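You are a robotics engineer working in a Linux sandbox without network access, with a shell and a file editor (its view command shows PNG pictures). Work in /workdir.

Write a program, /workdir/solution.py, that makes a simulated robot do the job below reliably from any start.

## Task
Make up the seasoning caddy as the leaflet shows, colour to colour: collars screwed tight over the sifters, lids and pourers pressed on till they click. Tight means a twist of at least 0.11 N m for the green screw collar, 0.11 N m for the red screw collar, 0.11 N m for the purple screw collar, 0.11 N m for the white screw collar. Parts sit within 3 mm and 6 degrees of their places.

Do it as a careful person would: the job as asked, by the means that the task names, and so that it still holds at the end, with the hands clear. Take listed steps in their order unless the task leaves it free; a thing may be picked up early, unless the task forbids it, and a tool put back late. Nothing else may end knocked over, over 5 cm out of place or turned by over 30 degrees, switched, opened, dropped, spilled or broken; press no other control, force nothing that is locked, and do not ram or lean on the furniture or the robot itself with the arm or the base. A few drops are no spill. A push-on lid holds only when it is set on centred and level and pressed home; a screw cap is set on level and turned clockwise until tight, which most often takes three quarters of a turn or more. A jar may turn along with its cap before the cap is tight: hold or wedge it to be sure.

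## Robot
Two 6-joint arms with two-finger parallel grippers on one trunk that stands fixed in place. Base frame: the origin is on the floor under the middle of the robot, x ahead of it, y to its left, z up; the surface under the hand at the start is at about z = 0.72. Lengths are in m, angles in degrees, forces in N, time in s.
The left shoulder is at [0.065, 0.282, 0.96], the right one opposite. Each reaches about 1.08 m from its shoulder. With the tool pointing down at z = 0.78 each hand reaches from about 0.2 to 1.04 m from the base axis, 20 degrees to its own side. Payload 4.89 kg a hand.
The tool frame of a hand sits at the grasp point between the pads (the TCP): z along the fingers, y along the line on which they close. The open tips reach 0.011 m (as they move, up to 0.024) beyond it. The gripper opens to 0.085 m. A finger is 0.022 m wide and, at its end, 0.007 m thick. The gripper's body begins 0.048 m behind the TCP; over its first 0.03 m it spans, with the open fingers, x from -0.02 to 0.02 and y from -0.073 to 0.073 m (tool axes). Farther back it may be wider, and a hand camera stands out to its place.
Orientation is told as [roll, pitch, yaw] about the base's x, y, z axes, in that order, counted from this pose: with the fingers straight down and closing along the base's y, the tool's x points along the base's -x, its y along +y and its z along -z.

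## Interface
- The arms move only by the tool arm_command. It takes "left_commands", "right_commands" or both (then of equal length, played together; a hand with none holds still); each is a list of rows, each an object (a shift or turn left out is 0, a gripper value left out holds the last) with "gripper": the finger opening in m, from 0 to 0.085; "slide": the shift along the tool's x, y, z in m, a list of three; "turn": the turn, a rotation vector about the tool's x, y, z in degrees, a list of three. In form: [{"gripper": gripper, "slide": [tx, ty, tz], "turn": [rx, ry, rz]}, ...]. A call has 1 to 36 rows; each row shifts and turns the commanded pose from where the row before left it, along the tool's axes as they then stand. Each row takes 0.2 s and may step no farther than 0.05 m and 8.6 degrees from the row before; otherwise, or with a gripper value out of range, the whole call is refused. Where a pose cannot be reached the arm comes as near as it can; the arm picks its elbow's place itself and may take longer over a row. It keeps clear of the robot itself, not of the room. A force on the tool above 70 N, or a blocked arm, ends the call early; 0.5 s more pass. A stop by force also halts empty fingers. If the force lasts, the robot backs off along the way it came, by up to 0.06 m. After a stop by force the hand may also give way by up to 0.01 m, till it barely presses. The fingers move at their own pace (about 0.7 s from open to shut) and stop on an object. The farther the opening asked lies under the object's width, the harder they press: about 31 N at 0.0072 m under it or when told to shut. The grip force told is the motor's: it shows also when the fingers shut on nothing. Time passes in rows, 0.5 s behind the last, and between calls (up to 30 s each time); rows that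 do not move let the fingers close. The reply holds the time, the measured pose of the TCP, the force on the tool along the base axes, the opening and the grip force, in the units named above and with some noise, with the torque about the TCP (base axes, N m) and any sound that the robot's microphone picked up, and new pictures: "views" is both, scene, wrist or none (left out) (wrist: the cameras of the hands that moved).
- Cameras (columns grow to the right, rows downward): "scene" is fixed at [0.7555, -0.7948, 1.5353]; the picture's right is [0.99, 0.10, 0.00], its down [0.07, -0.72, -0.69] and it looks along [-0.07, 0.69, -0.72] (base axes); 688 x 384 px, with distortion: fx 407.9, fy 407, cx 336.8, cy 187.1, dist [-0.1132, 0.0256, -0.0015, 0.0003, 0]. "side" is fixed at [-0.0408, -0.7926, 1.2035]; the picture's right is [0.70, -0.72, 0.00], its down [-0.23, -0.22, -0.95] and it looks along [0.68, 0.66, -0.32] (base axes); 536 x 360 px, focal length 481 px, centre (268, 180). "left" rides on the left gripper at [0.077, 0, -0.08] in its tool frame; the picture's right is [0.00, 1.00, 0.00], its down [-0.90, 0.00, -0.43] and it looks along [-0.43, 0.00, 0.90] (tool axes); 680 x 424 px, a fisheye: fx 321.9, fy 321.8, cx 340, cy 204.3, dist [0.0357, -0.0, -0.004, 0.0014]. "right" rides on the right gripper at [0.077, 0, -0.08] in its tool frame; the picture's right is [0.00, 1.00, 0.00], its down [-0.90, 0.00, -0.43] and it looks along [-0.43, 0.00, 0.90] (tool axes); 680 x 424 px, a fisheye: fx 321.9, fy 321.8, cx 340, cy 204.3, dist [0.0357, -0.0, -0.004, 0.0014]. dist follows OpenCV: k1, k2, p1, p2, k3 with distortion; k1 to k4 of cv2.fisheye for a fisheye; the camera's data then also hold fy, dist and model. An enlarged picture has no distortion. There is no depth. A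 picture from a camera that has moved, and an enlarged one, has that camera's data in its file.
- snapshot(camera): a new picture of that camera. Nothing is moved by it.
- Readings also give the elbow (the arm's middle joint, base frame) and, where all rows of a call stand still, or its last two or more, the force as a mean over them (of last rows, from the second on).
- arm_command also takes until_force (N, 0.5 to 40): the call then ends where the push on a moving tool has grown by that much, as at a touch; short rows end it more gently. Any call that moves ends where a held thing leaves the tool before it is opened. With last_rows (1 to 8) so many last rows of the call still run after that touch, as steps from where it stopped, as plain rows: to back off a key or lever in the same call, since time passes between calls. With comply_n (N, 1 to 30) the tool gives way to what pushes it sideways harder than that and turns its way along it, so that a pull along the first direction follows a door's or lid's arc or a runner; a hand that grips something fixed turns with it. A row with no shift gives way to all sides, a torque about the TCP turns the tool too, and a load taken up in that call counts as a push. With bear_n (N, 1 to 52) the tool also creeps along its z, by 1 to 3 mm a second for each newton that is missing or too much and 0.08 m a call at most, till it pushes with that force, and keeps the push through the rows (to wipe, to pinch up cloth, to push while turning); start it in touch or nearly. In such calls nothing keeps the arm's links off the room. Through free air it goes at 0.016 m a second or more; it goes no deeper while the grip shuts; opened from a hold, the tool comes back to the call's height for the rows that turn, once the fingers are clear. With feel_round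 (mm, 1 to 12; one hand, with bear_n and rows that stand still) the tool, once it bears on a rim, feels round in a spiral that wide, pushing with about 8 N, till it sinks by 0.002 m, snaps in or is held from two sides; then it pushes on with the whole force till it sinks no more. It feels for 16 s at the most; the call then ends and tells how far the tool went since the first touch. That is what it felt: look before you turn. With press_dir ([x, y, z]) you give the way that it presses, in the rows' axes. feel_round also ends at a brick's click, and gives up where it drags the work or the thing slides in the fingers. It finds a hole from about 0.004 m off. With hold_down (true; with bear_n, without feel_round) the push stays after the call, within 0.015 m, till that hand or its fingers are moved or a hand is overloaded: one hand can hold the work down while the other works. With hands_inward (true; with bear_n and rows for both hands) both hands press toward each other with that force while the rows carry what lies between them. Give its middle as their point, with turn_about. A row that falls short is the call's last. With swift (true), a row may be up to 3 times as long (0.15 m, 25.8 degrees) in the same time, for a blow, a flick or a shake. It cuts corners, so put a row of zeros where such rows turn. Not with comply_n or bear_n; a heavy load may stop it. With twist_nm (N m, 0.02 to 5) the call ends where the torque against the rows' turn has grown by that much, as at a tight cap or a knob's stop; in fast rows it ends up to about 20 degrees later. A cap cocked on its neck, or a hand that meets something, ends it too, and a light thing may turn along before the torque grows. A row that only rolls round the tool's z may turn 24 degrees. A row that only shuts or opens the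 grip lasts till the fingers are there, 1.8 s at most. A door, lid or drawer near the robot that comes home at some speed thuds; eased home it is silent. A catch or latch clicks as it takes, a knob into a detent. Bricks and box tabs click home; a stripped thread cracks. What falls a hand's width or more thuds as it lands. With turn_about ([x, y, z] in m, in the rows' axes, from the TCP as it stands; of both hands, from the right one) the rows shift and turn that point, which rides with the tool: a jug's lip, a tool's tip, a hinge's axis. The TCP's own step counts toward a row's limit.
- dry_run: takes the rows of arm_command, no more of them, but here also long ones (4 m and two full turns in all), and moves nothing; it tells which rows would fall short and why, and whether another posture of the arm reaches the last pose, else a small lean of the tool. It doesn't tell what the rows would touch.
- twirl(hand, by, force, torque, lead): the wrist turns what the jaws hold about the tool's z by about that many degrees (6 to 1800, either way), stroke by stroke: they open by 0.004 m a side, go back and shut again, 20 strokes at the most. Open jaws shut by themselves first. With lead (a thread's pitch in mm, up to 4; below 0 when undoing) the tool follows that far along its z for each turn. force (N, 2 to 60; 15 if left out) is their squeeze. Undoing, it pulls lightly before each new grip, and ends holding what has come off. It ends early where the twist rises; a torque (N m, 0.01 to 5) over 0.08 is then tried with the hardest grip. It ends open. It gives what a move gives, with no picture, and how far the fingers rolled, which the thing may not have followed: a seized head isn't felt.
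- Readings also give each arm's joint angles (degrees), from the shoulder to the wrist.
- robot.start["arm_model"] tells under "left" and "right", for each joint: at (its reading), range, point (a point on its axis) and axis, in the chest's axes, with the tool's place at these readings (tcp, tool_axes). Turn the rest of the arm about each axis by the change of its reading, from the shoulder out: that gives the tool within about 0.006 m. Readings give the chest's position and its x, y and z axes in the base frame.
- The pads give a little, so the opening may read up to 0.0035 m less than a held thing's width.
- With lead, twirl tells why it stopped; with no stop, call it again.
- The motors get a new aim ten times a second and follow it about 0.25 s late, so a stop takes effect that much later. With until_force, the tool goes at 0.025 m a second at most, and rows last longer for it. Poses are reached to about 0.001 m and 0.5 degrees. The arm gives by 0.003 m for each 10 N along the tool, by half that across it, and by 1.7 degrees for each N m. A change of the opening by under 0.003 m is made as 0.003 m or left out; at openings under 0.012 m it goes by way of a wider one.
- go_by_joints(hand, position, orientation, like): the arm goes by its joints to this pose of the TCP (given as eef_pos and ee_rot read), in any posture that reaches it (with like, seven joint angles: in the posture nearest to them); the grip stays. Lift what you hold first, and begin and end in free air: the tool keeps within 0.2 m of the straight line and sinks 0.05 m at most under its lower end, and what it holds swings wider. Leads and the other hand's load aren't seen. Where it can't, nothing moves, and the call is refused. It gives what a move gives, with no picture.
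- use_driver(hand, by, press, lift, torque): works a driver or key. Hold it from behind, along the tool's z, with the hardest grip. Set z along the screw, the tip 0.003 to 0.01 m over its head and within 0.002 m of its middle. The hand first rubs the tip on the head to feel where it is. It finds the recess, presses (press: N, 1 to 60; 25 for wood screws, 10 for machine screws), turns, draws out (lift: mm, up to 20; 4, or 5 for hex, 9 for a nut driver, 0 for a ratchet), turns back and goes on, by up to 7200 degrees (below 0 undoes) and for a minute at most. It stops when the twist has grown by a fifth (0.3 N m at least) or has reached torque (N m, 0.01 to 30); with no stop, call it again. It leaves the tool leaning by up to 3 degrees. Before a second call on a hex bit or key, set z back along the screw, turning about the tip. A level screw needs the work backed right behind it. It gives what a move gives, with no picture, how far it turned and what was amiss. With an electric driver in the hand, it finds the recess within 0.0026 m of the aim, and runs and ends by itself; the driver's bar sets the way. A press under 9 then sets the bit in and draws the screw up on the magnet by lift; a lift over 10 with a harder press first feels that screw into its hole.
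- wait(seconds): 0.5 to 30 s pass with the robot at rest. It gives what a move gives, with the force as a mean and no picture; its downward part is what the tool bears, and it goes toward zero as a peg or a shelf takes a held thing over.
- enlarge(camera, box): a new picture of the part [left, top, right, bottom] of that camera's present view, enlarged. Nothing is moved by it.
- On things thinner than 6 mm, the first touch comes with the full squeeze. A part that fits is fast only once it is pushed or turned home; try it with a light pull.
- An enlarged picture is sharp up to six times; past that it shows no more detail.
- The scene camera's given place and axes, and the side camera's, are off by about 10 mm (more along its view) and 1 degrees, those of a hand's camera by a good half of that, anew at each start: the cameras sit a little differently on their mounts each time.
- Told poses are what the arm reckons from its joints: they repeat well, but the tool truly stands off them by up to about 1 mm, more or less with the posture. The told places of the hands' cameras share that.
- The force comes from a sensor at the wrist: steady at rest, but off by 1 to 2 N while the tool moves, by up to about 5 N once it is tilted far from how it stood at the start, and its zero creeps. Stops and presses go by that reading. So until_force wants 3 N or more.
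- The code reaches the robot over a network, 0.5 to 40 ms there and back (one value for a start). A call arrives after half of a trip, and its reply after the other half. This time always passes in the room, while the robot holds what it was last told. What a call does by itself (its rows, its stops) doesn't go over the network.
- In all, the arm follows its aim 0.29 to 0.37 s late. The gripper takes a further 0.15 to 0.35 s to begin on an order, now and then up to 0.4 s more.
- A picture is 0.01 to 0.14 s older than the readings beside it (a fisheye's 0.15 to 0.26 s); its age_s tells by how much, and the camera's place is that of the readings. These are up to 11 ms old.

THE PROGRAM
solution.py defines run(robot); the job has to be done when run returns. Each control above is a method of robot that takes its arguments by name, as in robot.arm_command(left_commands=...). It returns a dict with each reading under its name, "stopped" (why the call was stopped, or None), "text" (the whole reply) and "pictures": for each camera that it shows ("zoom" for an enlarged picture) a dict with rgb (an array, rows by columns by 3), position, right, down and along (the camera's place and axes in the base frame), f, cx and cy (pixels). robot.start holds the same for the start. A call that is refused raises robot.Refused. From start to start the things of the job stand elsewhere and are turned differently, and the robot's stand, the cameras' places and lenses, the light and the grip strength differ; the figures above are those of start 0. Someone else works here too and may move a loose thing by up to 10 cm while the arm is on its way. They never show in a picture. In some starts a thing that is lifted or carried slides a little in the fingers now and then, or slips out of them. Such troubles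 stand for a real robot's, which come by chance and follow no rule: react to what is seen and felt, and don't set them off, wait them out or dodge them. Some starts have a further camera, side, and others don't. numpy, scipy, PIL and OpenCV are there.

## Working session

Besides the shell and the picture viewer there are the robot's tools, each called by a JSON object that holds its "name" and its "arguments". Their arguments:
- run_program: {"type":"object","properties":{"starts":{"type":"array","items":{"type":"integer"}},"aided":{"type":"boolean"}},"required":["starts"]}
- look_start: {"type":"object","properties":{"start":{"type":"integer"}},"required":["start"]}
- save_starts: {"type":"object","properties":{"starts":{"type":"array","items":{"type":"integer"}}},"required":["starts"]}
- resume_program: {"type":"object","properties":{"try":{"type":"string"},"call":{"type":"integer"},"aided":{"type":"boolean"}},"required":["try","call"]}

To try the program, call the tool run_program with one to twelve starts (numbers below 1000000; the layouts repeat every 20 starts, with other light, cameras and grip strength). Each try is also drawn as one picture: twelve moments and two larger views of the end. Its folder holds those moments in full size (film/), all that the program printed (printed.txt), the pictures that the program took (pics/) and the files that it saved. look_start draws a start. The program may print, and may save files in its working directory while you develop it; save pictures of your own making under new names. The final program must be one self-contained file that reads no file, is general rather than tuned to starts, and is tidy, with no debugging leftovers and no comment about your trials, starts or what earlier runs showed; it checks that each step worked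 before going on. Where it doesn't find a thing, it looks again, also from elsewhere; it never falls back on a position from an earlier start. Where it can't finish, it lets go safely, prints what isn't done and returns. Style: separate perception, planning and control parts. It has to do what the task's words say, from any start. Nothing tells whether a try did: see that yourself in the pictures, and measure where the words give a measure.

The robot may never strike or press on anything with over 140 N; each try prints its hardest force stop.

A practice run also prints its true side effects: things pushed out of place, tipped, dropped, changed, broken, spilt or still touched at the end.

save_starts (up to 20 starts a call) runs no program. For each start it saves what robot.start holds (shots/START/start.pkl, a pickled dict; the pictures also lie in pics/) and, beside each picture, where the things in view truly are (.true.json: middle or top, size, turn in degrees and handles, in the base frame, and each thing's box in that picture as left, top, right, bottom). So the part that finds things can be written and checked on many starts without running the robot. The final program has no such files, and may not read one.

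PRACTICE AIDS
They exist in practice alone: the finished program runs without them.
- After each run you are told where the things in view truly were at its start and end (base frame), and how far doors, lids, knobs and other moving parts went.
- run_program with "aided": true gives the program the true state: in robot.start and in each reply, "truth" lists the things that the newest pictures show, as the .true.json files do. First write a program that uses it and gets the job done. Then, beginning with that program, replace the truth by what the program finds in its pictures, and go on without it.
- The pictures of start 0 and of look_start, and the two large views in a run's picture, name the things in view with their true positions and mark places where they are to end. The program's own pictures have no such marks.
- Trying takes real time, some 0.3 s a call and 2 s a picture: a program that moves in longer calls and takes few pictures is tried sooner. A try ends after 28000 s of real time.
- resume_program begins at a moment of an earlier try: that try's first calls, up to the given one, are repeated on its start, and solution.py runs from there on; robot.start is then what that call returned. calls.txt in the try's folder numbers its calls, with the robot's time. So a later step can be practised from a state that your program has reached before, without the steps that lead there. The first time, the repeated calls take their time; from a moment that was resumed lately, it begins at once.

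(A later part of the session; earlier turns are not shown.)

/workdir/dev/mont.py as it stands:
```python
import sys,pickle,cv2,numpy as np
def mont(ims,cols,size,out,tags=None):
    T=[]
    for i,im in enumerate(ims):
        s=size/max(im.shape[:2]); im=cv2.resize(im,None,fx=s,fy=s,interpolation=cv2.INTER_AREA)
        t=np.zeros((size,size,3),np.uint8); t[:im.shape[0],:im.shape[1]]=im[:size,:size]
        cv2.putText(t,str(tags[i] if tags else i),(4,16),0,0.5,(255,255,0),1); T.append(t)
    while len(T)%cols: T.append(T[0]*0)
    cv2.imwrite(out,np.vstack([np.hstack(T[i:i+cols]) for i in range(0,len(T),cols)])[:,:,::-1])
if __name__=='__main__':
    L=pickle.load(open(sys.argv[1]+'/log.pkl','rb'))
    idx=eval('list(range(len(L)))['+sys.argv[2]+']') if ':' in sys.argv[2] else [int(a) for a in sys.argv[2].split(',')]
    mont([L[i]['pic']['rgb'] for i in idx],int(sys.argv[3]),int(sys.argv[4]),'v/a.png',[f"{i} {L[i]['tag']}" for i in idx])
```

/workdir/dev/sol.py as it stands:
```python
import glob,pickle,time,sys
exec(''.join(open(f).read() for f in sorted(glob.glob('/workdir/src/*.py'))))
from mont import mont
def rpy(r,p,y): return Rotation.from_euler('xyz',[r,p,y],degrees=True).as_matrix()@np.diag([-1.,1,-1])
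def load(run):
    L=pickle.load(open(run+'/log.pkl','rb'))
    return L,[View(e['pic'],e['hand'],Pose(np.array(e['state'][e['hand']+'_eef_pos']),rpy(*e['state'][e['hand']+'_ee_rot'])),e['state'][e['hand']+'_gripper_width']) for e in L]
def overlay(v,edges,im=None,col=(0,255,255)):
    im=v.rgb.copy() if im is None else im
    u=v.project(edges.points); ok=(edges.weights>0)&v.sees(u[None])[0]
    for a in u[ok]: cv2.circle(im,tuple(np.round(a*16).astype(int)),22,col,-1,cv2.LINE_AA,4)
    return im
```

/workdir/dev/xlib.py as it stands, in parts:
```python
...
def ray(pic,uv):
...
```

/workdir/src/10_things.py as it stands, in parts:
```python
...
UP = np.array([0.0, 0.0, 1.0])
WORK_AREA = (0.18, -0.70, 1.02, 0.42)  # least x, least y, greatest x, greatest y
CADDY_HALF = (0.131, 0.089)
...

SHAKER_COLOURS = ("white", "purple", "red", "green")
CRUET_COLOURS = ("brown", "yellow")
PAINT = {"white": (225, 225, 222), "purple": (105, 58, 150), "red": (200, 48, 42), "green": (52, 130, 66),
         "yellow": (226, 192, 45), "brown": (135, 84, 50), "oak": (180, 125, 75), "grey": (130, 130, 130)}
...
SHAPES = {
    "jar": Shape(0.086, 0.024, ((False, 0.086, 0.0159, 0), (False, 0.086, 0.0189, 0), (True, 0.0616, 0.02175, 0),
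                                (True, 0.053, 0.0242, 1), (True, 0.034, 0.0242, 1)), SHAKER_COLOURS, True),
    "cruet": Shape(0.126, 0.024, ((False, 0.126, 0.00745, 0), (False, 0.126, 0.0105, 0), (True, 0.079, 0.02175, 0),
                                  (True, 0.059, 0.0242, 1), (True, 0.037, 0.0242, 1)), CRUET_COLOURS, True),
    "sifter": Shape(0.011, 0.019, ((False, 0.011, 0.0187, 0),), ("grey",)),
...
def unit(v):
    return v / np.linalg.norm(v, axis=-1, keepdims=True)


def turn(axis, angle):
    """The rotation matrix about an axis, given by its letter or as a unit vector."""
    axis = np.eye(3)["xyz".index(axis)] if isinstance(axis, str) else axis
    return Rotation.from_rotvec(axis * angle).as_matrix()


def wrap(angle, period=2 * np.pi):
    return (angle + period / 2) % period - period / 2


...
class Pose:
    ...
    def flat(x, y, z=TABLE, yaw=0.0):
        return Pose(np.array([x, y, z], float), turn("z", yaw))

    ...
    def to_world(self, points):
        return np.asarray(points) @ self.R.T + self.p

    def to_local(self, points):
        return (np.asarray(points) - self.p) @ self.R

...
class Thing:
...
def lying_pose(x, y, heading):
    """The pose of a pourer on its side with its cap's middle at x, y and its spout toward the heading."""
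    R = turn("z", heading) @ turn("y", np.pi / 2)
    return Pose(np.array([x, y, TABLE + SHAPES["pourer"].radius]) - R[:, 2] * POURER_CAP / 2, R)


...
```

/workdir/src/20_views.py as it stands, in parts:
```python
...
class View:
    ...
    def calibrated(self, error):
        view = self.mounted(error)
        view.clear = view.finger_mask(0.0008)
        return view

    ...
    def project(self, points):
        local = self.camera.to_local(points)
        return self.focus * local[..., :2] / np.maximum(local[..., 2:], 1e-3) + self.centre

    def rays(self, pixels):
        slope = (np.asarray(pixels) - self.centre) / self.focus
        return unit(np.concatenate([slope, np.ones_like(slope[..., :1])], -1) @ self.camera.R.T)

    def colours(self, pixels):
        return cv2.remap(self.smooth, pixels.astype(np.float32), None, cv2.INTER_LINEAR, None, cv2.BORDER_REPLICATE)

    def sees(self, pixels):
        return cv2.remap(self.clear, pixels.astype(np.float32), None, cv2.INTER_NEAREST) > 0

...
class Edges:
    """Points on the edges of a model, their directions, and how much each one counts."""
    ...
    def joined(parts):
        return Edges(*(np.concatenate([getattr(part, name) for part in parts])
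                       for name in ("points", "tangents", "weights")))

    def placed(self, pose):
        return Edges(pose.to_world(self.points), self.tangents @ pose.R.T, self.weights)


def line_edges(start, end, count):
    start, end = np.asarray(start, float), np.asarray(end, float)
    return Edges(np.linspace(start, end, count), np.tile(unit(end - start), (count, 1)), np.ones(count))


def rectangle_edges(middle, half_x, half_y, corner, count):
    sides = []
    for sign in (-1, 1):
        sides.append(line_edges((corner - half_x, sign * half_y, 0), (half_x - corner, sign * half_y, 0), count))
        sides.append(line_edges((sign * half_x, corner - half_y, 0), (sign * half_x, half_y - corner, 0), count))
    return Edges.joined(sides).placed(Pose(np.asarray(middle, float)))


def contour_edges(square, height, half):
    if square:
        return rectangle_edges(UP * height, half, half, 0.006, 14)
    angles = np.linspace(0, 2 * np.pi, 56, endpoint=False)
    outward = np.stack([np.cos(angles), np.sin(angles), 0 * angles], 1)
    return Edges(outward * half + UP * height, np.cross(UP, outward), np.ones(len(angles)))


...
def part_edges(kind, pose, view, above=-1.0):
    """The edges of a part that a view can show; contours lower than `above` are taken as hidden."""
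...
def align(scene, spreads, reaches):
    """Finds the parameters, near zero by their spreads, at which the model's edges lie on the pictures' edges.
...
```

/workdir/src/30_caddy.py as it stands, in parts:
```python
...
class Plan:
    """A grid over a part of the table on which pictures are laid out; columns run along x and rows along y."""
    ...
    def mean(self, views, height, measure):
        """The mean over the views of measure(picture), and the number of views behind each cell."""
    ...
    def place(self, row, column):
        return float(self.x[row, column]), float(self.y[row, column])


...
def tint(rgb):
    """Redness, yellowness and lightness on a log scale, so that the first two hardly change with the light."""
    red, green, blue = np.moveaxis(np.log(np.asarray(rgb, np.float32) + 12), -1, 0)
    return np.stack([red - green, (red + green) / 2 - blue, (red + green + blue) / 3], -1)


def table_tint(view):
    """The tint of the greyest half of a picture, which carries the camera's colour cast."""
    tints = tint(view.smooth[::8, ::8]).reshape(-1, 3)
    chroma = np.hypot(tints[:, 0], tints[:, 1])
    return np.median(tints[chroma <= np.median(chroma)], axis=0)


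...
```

View /workdir/v/a.png

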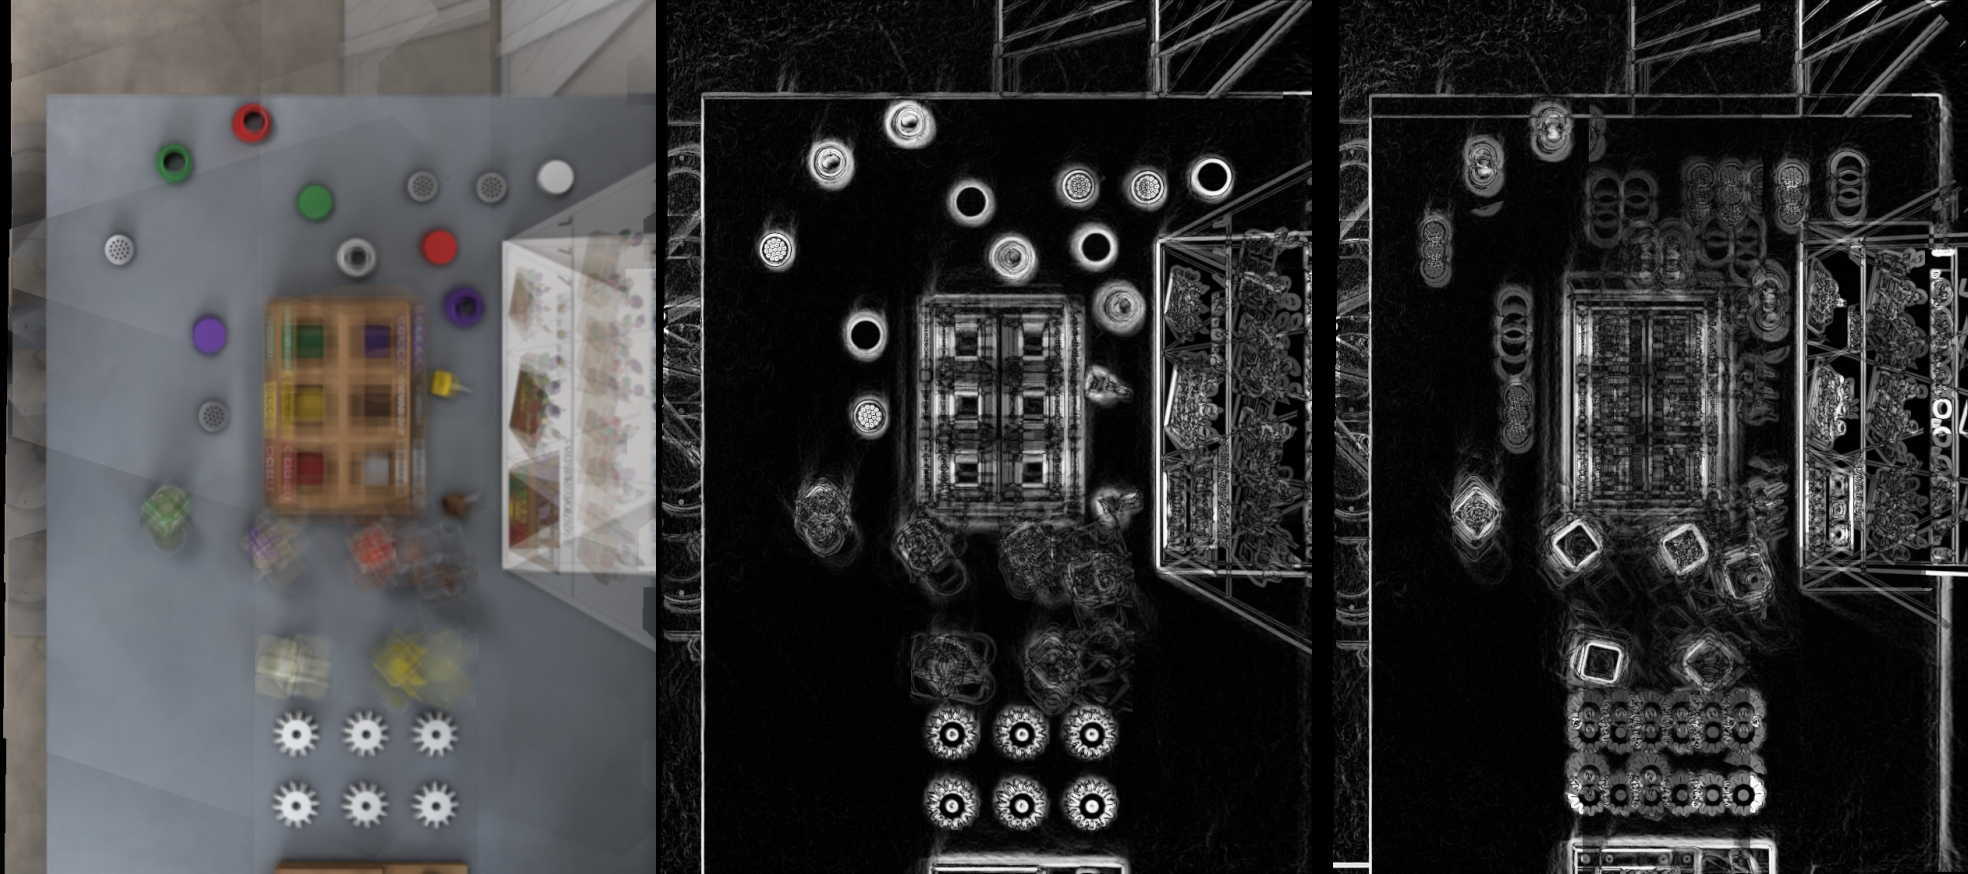

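```bash
cd /workdir; cat > src/40_detect.py <<'E'
# ======================================================================================================================
# Perception: finding the parts
# ======================================================================================================================

def edge_field(picture):
    """Sharp edges as (cos, sin) of twice their normal's angle and a strength, all between -1 and 1."""
    logs = np.log(picture + 20)
    along_x, along_y = (cv2.Sobel(logs, -1, *order, scale=1 / 8) for order in ((1, 0), (0, 1)))
    xx, yy, xy = ((a * b) @ np.ones(3, np.float32) for a, b in ((along_x,) * 2, (along_y,) * 2, (along_x, along_y)))
    power = xx + yy
    floor = 0.0012 + 0.7 * cv2.GaussianBlur(power, (0, 0), 3)
    return np.dstack([xx - yy, 2 * xy, power]) / (power + floor)[..., None]


def outline_match(edge_map, edges, step):
    """How well the edges, taken as flat, lie on the edge field when they are put at each cell."""
    size = int(np.abs(edges.points[:, :2]).max() / step) + 3
    angles = 2 * np.arctan2(edges.tangents[:, 0], -edges.tangents[:, 1])
    columns, rows = np.round(edges.points[:, :2] / step + size).astype(int).T
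    score = 0
    for channel, values in enumerate((np.cos(angles), np.sin(angles))):
        kernel = np.zeros((2 * size + 1,) * 2, np.float32)
        np.add.at(kernel, (rows, columns), values / len(values))
        score = score + cv2.filter2D(edge_map[..., channel], -1, kernel, borderType=0)
    return score


def peaks(score, least, spacing):
    tops = (score >= least) & (score == cv2.dilate(score, np.ones((spacing, spacing))))
    return sorted(zip(*np.nonzero(tops)), key=lambda cell: -score[cell])


def propose(views, area, kinds):
    """Rough poses at which the outlines of these kinds of part show at their heights."""
    plan = Plan(area, 0.001)
    fields = {}

    def match(height, edges):
        if height not in fields:
            fields[height] = plan.mean(views, height, edge_field)[0]
        return outline_match(fields[height], edges, plan.step)

    def best_turn(height, edges, angles):
        scores = np.stack([match(height, edges.placed(Pose.flat(0, 0, 0, angle))) for angle in angles])
        return scores.max(0), angles[scores.argmax(0)]

    proposals = []
    for kind in kinds:
        shape = SHAPES[kind]
        tops = [contour[:3] for contour in shape.contours if not contour[3]]
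        score = np.mean([match(contour[1], contour_edges(*contour)) for contour in tops if not contour[0]], axis=0)
        yaws = np.zeros_like(score)
        if shape.square:
            fill, yaws = best_turn(tops[-1][1], contour_edges(*tops[-1]), np.radians(np.arange(0, 90, 6)))
            score = 0.6 * fill + 0.4 * score
        proposals += [Thing(kind, "", Pose.flat(*plan.place(*cell), yaw=yaws[cell]), score[cell])
                      for cell in peaks(score, 0.17, 21)[:14]]
    if "pourer" in kinds:
        radius = SHAPES["pourer"].radius
        outline = [rectangle_edges((0, 0, 0), POURER_CAP / 2, radius, 0.002, 12)]
        outline += [line_edges((0.017, side * 0.0037, 0), (0.037, side * 0.0022, 0), 10) for side in (-1, 1)]
        score, headings = best_turn(radius, Edges.joined(outline), np.radians(np.arange(0, 360, 10)))
        yellowness = cv2.blur(plan.mean(views, radius, tint)[0][..., 1], (13, 13))
        score = score * (yellowness > np.median(yellowness) + 0.3)
        proposals += [Thing("pourer", "", lying_pose(*plan.place(*cell), headings[cell]), score[cell])
                      for cell in peaks(score, 0.17, 21)[:20]]
    return proposals


def best_views(views, point, count):
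    """The views that show a point most nearly from above, with room round it."""
    ring = point + 0.025 * np.array([[0, 0, 0], [1, 0, 0], [-1, 0, 0], [0, 1, 0], [0, -1, 0]])
    showing = [view for view in views if view.sees(view.project(ring)[None]).all()]
    return sorted(showing, key=lambda view: np.linalg.norm(view.camera.p - point))[:count]


def fit_on_table(thing, views, reaches=(0.003, 0.002, 0.0015, 0.001)):
    """The thing slid and turned on its support until its edges fit the views, with the fit's quality as its score."""
    middle = thing.middle

    def pose(x):
        R = turn("z", x[2])
        return Pose(middle + (x[0], x[1], 0) + R @ (thing.pose.p - middle), R @ thing.pose.R)

    spreads = (0.005, 0.005, 0.1 * (thing.shape.square or thing.lying))
    x, quality = align(lambda x: [(view, part_edges(thing.kind, pose(x), view)) for view in views], spreads, reaches)
    return Thing(thing.kind, thing.colour, pose(x), quality)


def paint_points(thing, view):
    """Points on a part, in the world, where the view shows its colour."""
    eye = thing.pose.to_local(view.camera.p)
    if thing.shape.square:
        bands = [contour_edges(True, height, 0.0242) for height in np.linspace(0.038, 0.051, 5)]
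    elif thing.kind == "pourer":
        bands = [contour_edges(False, height, 0.014) for height in np.linspace(0.003, 0.015, 5)]
    else:
        rings = ((0.022, 0.016), (0.016, 0.0215)) if thing.kind == "collar" else ((0.011, r) for r in (0.005, 0.01, 0.0125))
        return thing.pose.to_world(np.concatenate([contour_edges(False, *ring).points for ring in rings]))
    band = Edges.joined(bands)
    outward = np.cross(band.tangents, UP)
    outward *= np.sign((outward * band.points).sum(1))[:, None]
    return thing.pose.to_world(band.points[(unit(eye - band.points) * outward).sum(1) > 0.15])


def paint_of(thing, views):
    """A part's tint against the table's, and how much its lightness varies from point to point."""
    samples, spreads = [], []
    for view in views:
        pixels = view.project(paint_points(thing, view))[None]
        if pixels.size and view.sees(pixels).sum() > 20:
            tints = tint(view.colours(pixels)[view.sees(pixels)]) - table_tint(view)
            samples.append(tints)
            spreads.append(np.diff(np.percentile(tints[:, 2], (10, 90)))[0])
    if not samples:
        return np.full(3, np.nan), np.nan
    return np.median(np.concatenate(samples), axis=0), np.median(spreads)


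E
cat > dev/t3.py <<'E'
from sol import *
rows=[]
for run in sys.argv[1:]:
    L,V=load(run); E,p,R=pickle.load(open(run+'/cal.pkl','rb')); caddy=Pose(p,R)
    V=[v.calibrated(E[v.hand]) for v,e in zip(V,L) if e['tag']=='survey']
    t=time.time(); P=propose(V,WORK_AREA,list(SHAPES)); t1=time.time()-t
    for th in P:
        if (abs(caddy.to_local(th.middle)[:2])<np.array(CADDY_HALF)+0.005).all(): continue
        vs=best_views(V,th.middle,4)
        if not vs: continue
        f=fit_on_table(th,vs); c,sp=paint_of(f,vs)
        T=min(L[0]['truth'],key=lambda t:np.hypot(*(f.middle-t['centre'])[:2])); d=np.hypot(*(f.middle-T['centre'])[:2])
        rows.append((run[-1],th.kind+('L' if th.lying else ''),T['name'] if d<0.012 else '-',d*1000,th.score,f.score,*c,sp,len(vs),*f.middle[:2],wrap(np.degrees(f.pose.yaw)-T['yaw'],90)))
    print(run,len(P),round(t1,1),round(time.time()-t,1))
pickle.dump(rows,open('v/rows.pkl','wb'))
E
python3 dev/t3.py runs/005_start?
cat > dev/t3b.py <<'E'
import pickle,numpy as np,sys
rows=pickle.load(open('v/rows.pkl','rb'))
np.set_printoptions(precision=2,suppress=True,linewidth=200)
for k in sorted({r[1] for r in rows}):
    for n in sorted({r[2] for r in rows if r[1]==k}):
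        A=np.array([r[3:11]+r[13:] for r in rows if r[1]==k and r[2]==n])
        if k in n or n=='-' or A[:,2].max()>0.6: print(k,'|',n,len(A),np.nanmin(A,0),np.nanmax(A,0))
E
python3 dev/t3b.py
```

```text
runs/005_start0 104 7.2 8.8
runs/005_start1 104 7.1 8.8
runs/005_start2 104 7.2 8.9
runs/005_start3 104 7.4 9.0
runs/005_start4 104 7.2 8.4
runs/005_start5 104 7.6 9.4
runs/005_start6 104 7.1 8.9
runs/005_start7 104 7.5 9.1
runs/005_start8 104 7.6 9.2
runs/005_start9 104 7.4 9.1
collar | - 40 [ 12.35   0.21   0.15  -0.03  -0.42  -0.48   0.14   2.   -45.  ] [337.12   0.57   0.77   1.     0.55   0.52   1.01   4.    44.  ]
collar | green screw collar 10 [  0.58   0.33   0.53  -0.53   0.16  -0.47   0.22   2.   -39.  ] [ 4.51  0.53  0.87 -0.38  0.23 -0.1   0.34  4.   36.  ]
collar | purple screw collar 10 [  0.68   0.37   0.47   0.24  -0.45  -0.42   0.21   2.   -33.  ] [ 4.26  0.52  0.73  0.38 -0.33 -0.26  0.43  4.   42.  ]
collar | red screw collar 9 [  1.05   0.47   0.47   0.75   0.38  -0.57   0.19   2.   -45.  ] [ 4.43  0.55  0.68  1.06  0.6  -0.2   0.41  4.   12.  ]
cruet | - 69 [ 19.66   0.19   0.14  -0.03  -0.06  -0.64   0.01   1.   -44.6 ] [485.49   0.34   0.52   0.28   0.45   0.65   1.02   3.    43.33]
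cruet | oil cruet 10 [ 0.21  0.41  0.58  0.01  0.34 -0.3   0.16  2.   -0.94] [ 2.54  0.53  0.76  0.17  1.15 -0.01  0.48  4.    0.57]
cruet | vinegar cruet 10 [ 0.42  0.29  0.45  0.12  0.14 -0.45  0.3   2.   -1.65] [ 2.4   0.43  0.65  0.22  0.25 -0.16  0.53  4.    1.79]
jar | - 70 [ 14.39   0.18   0.12  -0.15  -0.45  -0.95   0.01   1.   -44.45] [492.66   0.29   0.45   0.39   0.52   0.59   1.21   4.    43.9 ]
jar | chilli jar 10 [ 0.84  0.46  0.65  0.44  0.25 -0.52  0.37  2.   -0.45] [ 2.22  0.6   0.81  0.8   0.48 -0.16  0.74  4.    1.03]
jar | garlic jar 10 [ 0.44  0.45  0.57  0.12 -0.3  -0.51  0.23  2.   -0.73] [ 2.15  0.64  0.77  0.28 -0.11 -0.09  0.47  4.    0.6 ]
jar | oregano jar 10 [ 0.8   0.4   0.51 -0.36  0.13 -0.55  0.25  2.   -1.05] [ 2.46  0.56  0.77 -0.22  0.21 -0.2   0.52  4.    3.51]
jar | parmesan jar 10 [ 0.93  0.41  0.47  0.02  0.04  0.09  0.09  2.   -0.6 ] [2.41 0.57 0.79 0.04 0.07 0.36 0.26 4.   0.77]
lid | - 39 [ 12.59   0.27   0.18  -0.03  -0.48  -0.92   0.01   2.   -35.  ] [294.99   0.71   0.93   1.09   0.7    0.64   1.6    4.    44.  ]
lid | green shaker lid 10 [  0.59   0.39   0.47  -0.6    0.23  -0.47   0.03   2.   -37.  ] [ 4.61  0.63  0.88 -0.5   0.28 -0.23  0.1   4.   42.  ]
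lid | red shaker lid 9 [  0.41   0.55   0.63   1.06   0.59  -0.53   0.03   2.   -43.  ] [ 4.98  0.69  0.92  1.19  0.69 -0.32  0.08  4.   44.  ]
pourer | - 76 [ 12.6    0.19   0.12  -0.01  -0.43  -0.92   0.02   1.   -45.  ] [354.43   0.58   0.6    1.04   0.8    0.62   0.94   4.    44.  ]
pourerL | - 109 [ 14.28   0.18   0.15  -0.06   0.2   -0.74   0.07   1.   -44.52] [365.09   0.41   0.73   0.54   1.23   0.17   1.07   4.    43.63]
sifter | - 41 [ 12.57   0.26   0.21  -0.03  -0.48  -0.87   0.01   1.   -36.  ] [340.56   0.48   0.71   1.09   0.66   0.64   1.76   4.    44.  ]
sifter | steel sifter 37 [  0.39   0.33   0.58  -0.    -0.    -0.27   0.15   2.   -41.  ] [ 5.1   0.8   0.99  0.04  0.07  0.15  0.68  4.   38.  ]
```

```bash
cd /workdir; cat > dev/m4.py <<'E'
from sol import *
ims=[]
for run in sys.argv[1:]:
    L,V=load(run); E,p,R=pickle.load(open(run+'/cal.pkl','rb'))
    V=[v.calibrated(E[v.hand]) for v,e in zip(V,L) if e['tag']=='survey' and e['hand']=='right']
    sift=cv2.SIFT_create(2000); F=[sift.detectAndCompute(cv2.cvtColor(v.rgb,cv2.COLOR_RGB2GRAY),v.clear) for v in V]; P=[]
    for i,j in itertools.combinations(range(len(V)),2):
        m=[a for a,b in cv2.BFMatcher().knnMatch(F[i][1],F[j][1],k=2) if a.distance<0.7*b.distance]
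        if not m: continue
        da=V[i].rays(np.array([F[i][0][a.queryIdx].pt for a in m])); db=V[j].rays(np.array([F[j][0][a.trainIdx].pt for a in m]))
        n=np.cross(da,db); w=V[j].camera.p-V[i].camera.p; nn=np.linalg.norm(n,axis=1); s=(np.cross(w,db)*n).sum(1)/nn**2
        P.append((V[i].camera.p+da*s[:,None])[abs(n@w/nn)<0.002])
    P=np.concatenate(P); P=P[(P[:,0]>0.7)&(P[:,2]>0.74)&(P[:,2]<1.1)&(P[:,0]<1.2)&(P[:,1]>-0.45)]
    f=least_squares(lambda c:P[:,0]-c[0]-c[1]*(P[:,2]-.72)-c[2]*P[:,1],[0.8,0.7,0],loss='cauchy',f_scale=0.002); c=f.x
    ok=abs(f.fun)<0.003; print(run,len(P),ok.sum(),c.round(3),np.degrees(np.arctan(c[1])).round(1),P[ok].min(0).round(3),P[ok].max(0).round(3))
    if len(ims)<2:
        s,y=np.meshgrid(np.arange(0.36,-0.03,-0.001),np.arange(0.25,-0.45,-0.001),indexing='ij'); a=np.arctan(c[1])
        Q=np.dstack([c[0]+s*np.sin(a)+c[2]*y,y,0.72+s*np.cos(a)])
        ims.append(np.median([v.colours(v.project(Q)) for v in V[3:4]],0))
cv2.imwrite('v/a.png',np.hstack(ims)[...,::-1].astype(np.uint8))
E
python3 dev/m4.py runs/005_start{4,7,0,1,2,3,5,6,8,9}
cat > dev/m5.py <<'E'
import sys;sys.path.insert(0,'dev')
from xlib import *
s=pickle.load(open('shots/4/start.pkl','rb'));p=s['pictures']['right']
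for uv in [(402,138),(622,154),(429,376),(676,270)]:
    d=ray(p,np.array(uv,float)); print(uv,p['position'],d)
E
python3 dev/m5.py
```

```text
runs/005_start4 91 82 [0.697 0.575 0.002] 29.9 [ 0.707 -0.278  0.74 ] [0.843 0.055 0.972]
runs/005_start7 194 189 [ 0.77   0.578 -0.001] 30.0 [ 0.779 -0.379  0.74 ] [ 0.894 -0.038  0.933]
runs/005_start0 168 130 [0.824 0.576 0.   ] 29.9 [ 0.834 -0.301  0.741] [0.917 0.017 0.881]
runs/005_start1 194 106 [0.874 0.573 0.001] 29.8 [ 0.887 -0.3    0.743] [0.968 0.03  0.882]
runs/005_start2 149 130 [0.818 0.581 0.014] 30.1 [ 0.825 -0.377  0.741] [ 0.93  -0.034  0.915]
runs/005_start3 65 60 [ 0.821  0.58  -0.003] 30.1 [ 0.833 -0.272  0.743] [ 0.912 -0.074  0.875]
runs/005_start5 139 33 [ 0.657  2.269 -0.086] 66.2 [ 0.748 -0.229  0.759] [ 0.942 -0.023  0.844]
runs/005_start6 111 86 [ 0.823  0.576 -0.002] 29.9 [ 0.833 -0.229  0.741] [ 0.93  -0.014  0.907]
runs/005_start8 85 63 [0.774 0.577 0.002] 30.0 [ 0.784 -0.228  0.74 ] [0.887 0.099 0.918]
runs/005_start9 92 90 [0.722 0.582 0.   ] 30.2 [ 0.733 -0.248  0.74 ] [0.858 0.082 0.953]
(402, 138) [ 0.5935 -0.3915  1.1595] [ 0.23125811  0.18873331 -0.95440718]
(622, 154) [ 0.5935 -0.3915  1.1595] [ 0.15800878  0.75041113 -0.6418056 ]
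(429, 376) [ 0.5935 -0.3915  1.1595] [ 0.80550129  0.25677073 -0.53408086]
(676, 270) [ 0.5935 -0.3915  1.1595] [ 0.3711913   0.83989669 -0.39598713]
```

View /workdir/v/a.png

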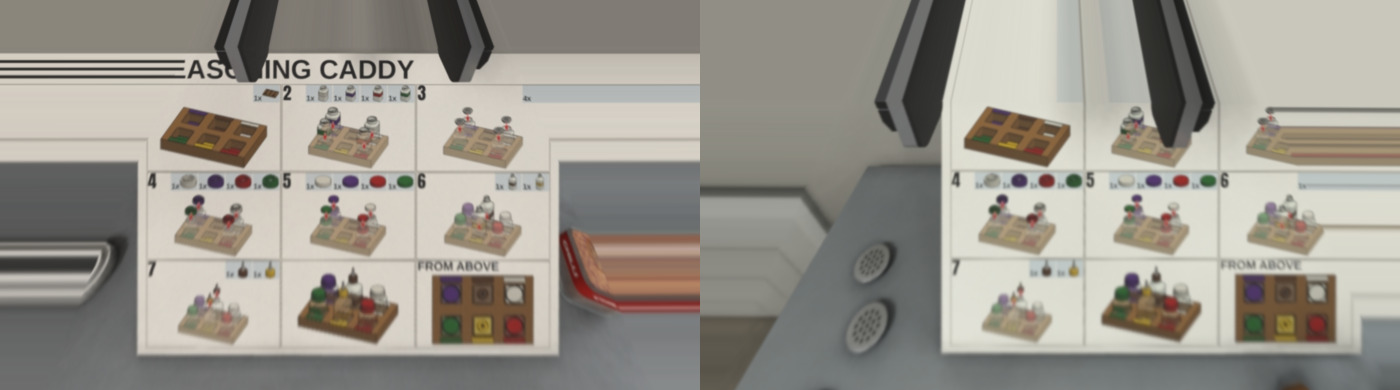

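```bash
cd /workdir
python3 - <<'E'
s=open('src/40_detect.py').read()
s=s.replace("for cell in peaks(score, 0.17, 21)[:14]]","for cell in peaks(score, 0.2, 21)[:30]]")
s=s.replace("""        rings = ((0.022, 0.016), (0.016, 0.0215)) if thing.kind == "collar" else ((0.011, r) for r in (0.005, 0.01, 0.0125))
        return thing.pose.to_world(np.concatenate([contour_edges(False, *ring).points for ring in rings]))
""","""        rings = {"collar": ((0.022, 0.016), (0.016, 0.021)), "sifter": ((0.011, 0.0155), (0.011, 0.0165)),
                 "lid": ((0.011, 0.004), (0.011, 0.0115), (0.011, 0.017))}[thing.kind]
        return thing.pose.to_world(np.concatenate([contour_edges(False, *ring).points for ring in rings]))
""")
s+='''def ring_lightness(thing, view, radius):
    """The lightness round a circle in the plane of a part's top."""
    points = thing.pose.to_world(contour_edges(False, thing.shape.height, radius).points)
    return tint(view.colours(view.project(points)[None]))[0, :, 2]


def sieve_signature(thing, views):
    """How strongly the lightness goes up and down twelve times round the sifter's outer ring of holes."""
    return np.max([abs(np.fft.rfft(ring_lightness(thing, view, 0.0115))[12]) / 28 for view in views])


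def colour_name(paint, choices):
    """Which of the colours a tint is, or None."""
    chroma, hue = np.hypot(paint[0], paint[1]), np.arctan2(paint[1], paint[0])
    if "white" in choices and chroma < 0.17:
        return "white" if paint[2] > -0.1 else None
    gaps = {name: abs(wrap(hue - np.arctan2(*tint(PAINT[name])[1::-1]))) for name in choices if name != "white"}
    name = min(gaps, key=gaps.get)
    return name if chroma > 0.12 and gaps[name] < np.radians(28) else None


def identify(thing, views):
    """Names the colour of a fitted part; None where the pictures do not show such a part after all."""
    paint, spread = paint_of(thing, views)
    if np.isnan(spread):
        return None
    if thing.kind in ("sifter", "lid", "collar"):
        if (sieve_signature(thing, views) > 0.09 and np.hypot(*paint[:2]) < 0.17) != (thing.kind == "sifter"):
            return None
    if thing.kind == "sifter":
        return "grey"
    if thing.kind == "lid" and spread > 0.22:
        return None
    if thing.kind == "collar":
        middle = np.array([tint(view.colours(view.project(thing.pose.to_world([[UP * 0.022]]))))[0, 0] - table_tint(view)
                           for view in views])
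        if np.median(np.linalg.norm(middle - paint, axis=1)) < 0.3:
            return None
    if thing.kind == "pourer" and np.hypot(*paint[:2]) < 0.35:
        return None
    return colour_name(paint, thing.shape.colours)


def detect(views, area, kinds, ruled_out):
    """The parts of these kinds on the table within the area, surest first. ruled_out(point) bars a place."""
    found = []
    for guess in propose(views, area, kinds):
        showing = best_views(views, guess.middle, 5)
        if not showing or ruled_out(guess.middle):
            continue
        thing = fit_on_table(guess, showing)
        thing.colour = identify(thing, showing) if thing.score > 0.35 else None
        thing.score += guess.score
        if thing.colour and thing.score > 0.7:
            found.append(thing)
    kept = []
    for thing in sorted(found, key=lambda thing: -thing.score):
        if all(np.hypot(*(thing.middle - other.middle)[:2]) > 0.9 * (thing.shape.radius + other.shape.radius)
               for other in kept):
            kept.append(thing)
    return kept


def find_leaflet(views):
    """The middle of the leaflet's lower edge, with x toward its back: a long step up to white, with print behind."""
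    plan = Plan(WORK_AREA, 0.002)
    light = plan.mean(views, 0.004, tint)[0][..., 2]
    rise = np.clip(np.roll(light, -2, 1) - np.roll(light, 3, 1), 0, 0.4).astype(np.float32)
    printed = cv2.blur(plan.mean(views, 0.03, edge_field)[0][..., 2], (25, 1))
    evidence = rise * np.minimum(np.roll(printed, -22, 1), 0.2)
    best = (0.0, None)
    along = np.arange(-135, 136)
    for yaw in np.radians(np.arange(-20, 21, 1.0)):
        kernel = np.zeros((len(along),) * 2, np.float32)
        rows, columns = (np.round(along * factor).astype(int) + 135 for factor in (np.cos(yaw), -np.sin(yaw)))
        kernel[rows, columns] = np.where(abs(along) * plan.step < LEAFLET_HALF_WIDTH, 1, -1)
        score = cv2.filter2D(evidence, -1, kernel, borderType=0)
        cell = np.unravel_index(score.argmax(), score.shape)
        if score[cell] > best[0]:
            best = (score[cell], Pose.flat(*plan.place(*cell), yaw=yaw))
    return best[1]


'''
open('src/40_detect.py','w').write(s)
s=open('src/10_things.py').read()
s=s.replace('''SHAKER_COLOURS = (''','''LEAFLET_HALF_WIDTH = 0.21
LEAFLET_HEIGHT = 0.27
LEAFLET_LEAN = np.radians(30)
LEAFLET_DEPTH = 0.19  # from its lower edge to the wall that it stands against

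SHAKER_COLOURS = (''',1)
open('src/10_things.py','w').write(s)
E
cat > dev/t4.py <<'E'
from sol import *
ims=[]
for run in sys.argv[1:]:
    L,V=load(run); E,p,R=pickle.load(open(run+'/cal.pkl','rb')); caddy=Pose(p,R)
    V=[v.calibrated(E[v.hand]) for v,e in zip(V,L) if e['tag']=='survey']
    t=time.time(); lf=find_leaflet(V)
    def out(m):
        l=lf.to_local(m); return (abs(caddy.to_local(m)[:2])<np.array(CADDY_HALF)+0.005).all() or (l[0]>0 and abs(l[1])<0.21) or l[0]>0.19
    D=detect(V,WORK_AREA,list(SHAPES),out)
    names=[str(d) for d in D]; want=['sifter']*4+[f'{c} {k}' for k in SHAPES if k!='sifter' for c in SHAPES[k].colours]
    extra=[]
    for d in D:
        if str(d) in want: want.remove(str(d)); low=d.score
        else: extra.append((str(d),round(float(d.score),2),d.middle[:2].round(3).tolist()))
    print(run,lf.p[:2].round(3),np.degrees(lf.yaw).round(),'missing',want,'extra',extra,'lowest',round(low,2),round(time.time()-t,1))
    plan=Plan(WORK_AREA,0.002); im=plan.mean(V,0.005,lambda p:p)[0].astype(np.uint8)[::-1].copy()
    px=lambda p:(int((p[0]-WORK_AREA[0])/0.002),im.shape[0]-int((p[1]-WORK_AREA[1])/0.002))
    for d in D:
        cv2.putText(im,d.colour[:1]+d.kind[:2]+('L' if d.lying else ''),px(d.middle+[0.015,0,0]),0,0.4,(0,255,255),1)
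        if d.lying: cv2.line(im,px(d.middle),px(d.pose.to_world(UP*0.05)),(255,0,255))
    cv2.polylines(im,[np.array([px(lf.to_world([a,b,0])) for a,b in((0,.21),(0,-.21),(.19,-.21),(.19,.21))])],True,(255,0,0))
    ims.append(im)
while len(ims)%5: ims.append(ims[0]*0)
cv2.imwrite('v/a.png',cv2.resize(np.vstack([np.hstack(ims[i:i+5]) for i in range(0,len(ims),5)]),None,fx=.9,fy=.9,interpolation=cv2.INTER_AREA)[...,::-1])
E
python3 dev/t4.py runs/005_start?
```

```text
runs/005_start0 [ 0.83  -0.104] -0.0 missing [] extra [] lowest 0.88 10.9
runs/005_start1 [ 0.878 -0.102] -0.0 missing [] extra [] lowest 0.74 9.9
runs/005_start2 [ 0.822 -0.194] -1.0 missing [] extra [] lowest 0.91 9.6
runs/005_start3 [ 0.826 -0.102] 1.0 missing [] extra [] lowest 0.97 9.5
runs/005_start4 [ 0.7   -0.098] -0.0 missing [] extra [] lowest 0.8 9.3
runs/005_start5 [ 0.198 -0.362] -1.0 missing ['sifter', 'sifter', 'sifter', 'sifter', 'white jar', 'purple jar', 'red jar', 'green jar', 'brown cruet', 'yellow cruet', 'white collar', 'purple collar', 'red collar', 'green collar', 'white lid', 'purple lid', 'red lid', 'green lid', 'brown pourer', 'yellow pourer'] extra [] lowest 0.8 7.8
runs/005_start6 [ 0.186 -0.062] -0.0 missing ['sifter', 'sifter', 'sifter', 'sifter', 'white jar', 'purple jar', 'red jar', 'green jar', 'brown cruet', 'yellow cruet', 'white collar', 'purple collar', 'red collar', 'green collar', 'white lid', 'purple lid', 'red lid', 'green lid', 'brown pourer', 'yellow pourer'] extra [] lowest 0.8 7.7
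runs/005_start7 [ 0.776 -0.202] -0.0 missing ['sifter', 'purple jar', 'white collar', 'red collar', 'white lid', 'purple lid'] extra [] lowest 0.78 9.7
runs/005_start8 [ 0.78  -0.052] -0.0 missing [] extra [('brown pourer', 0.71, [0.707, -0.682])] lowest 0.74 9.9
runs/005_start9 [ 0.728 -0.052] -0.0 missing [] extra [] lowest 0.74 10.0
```

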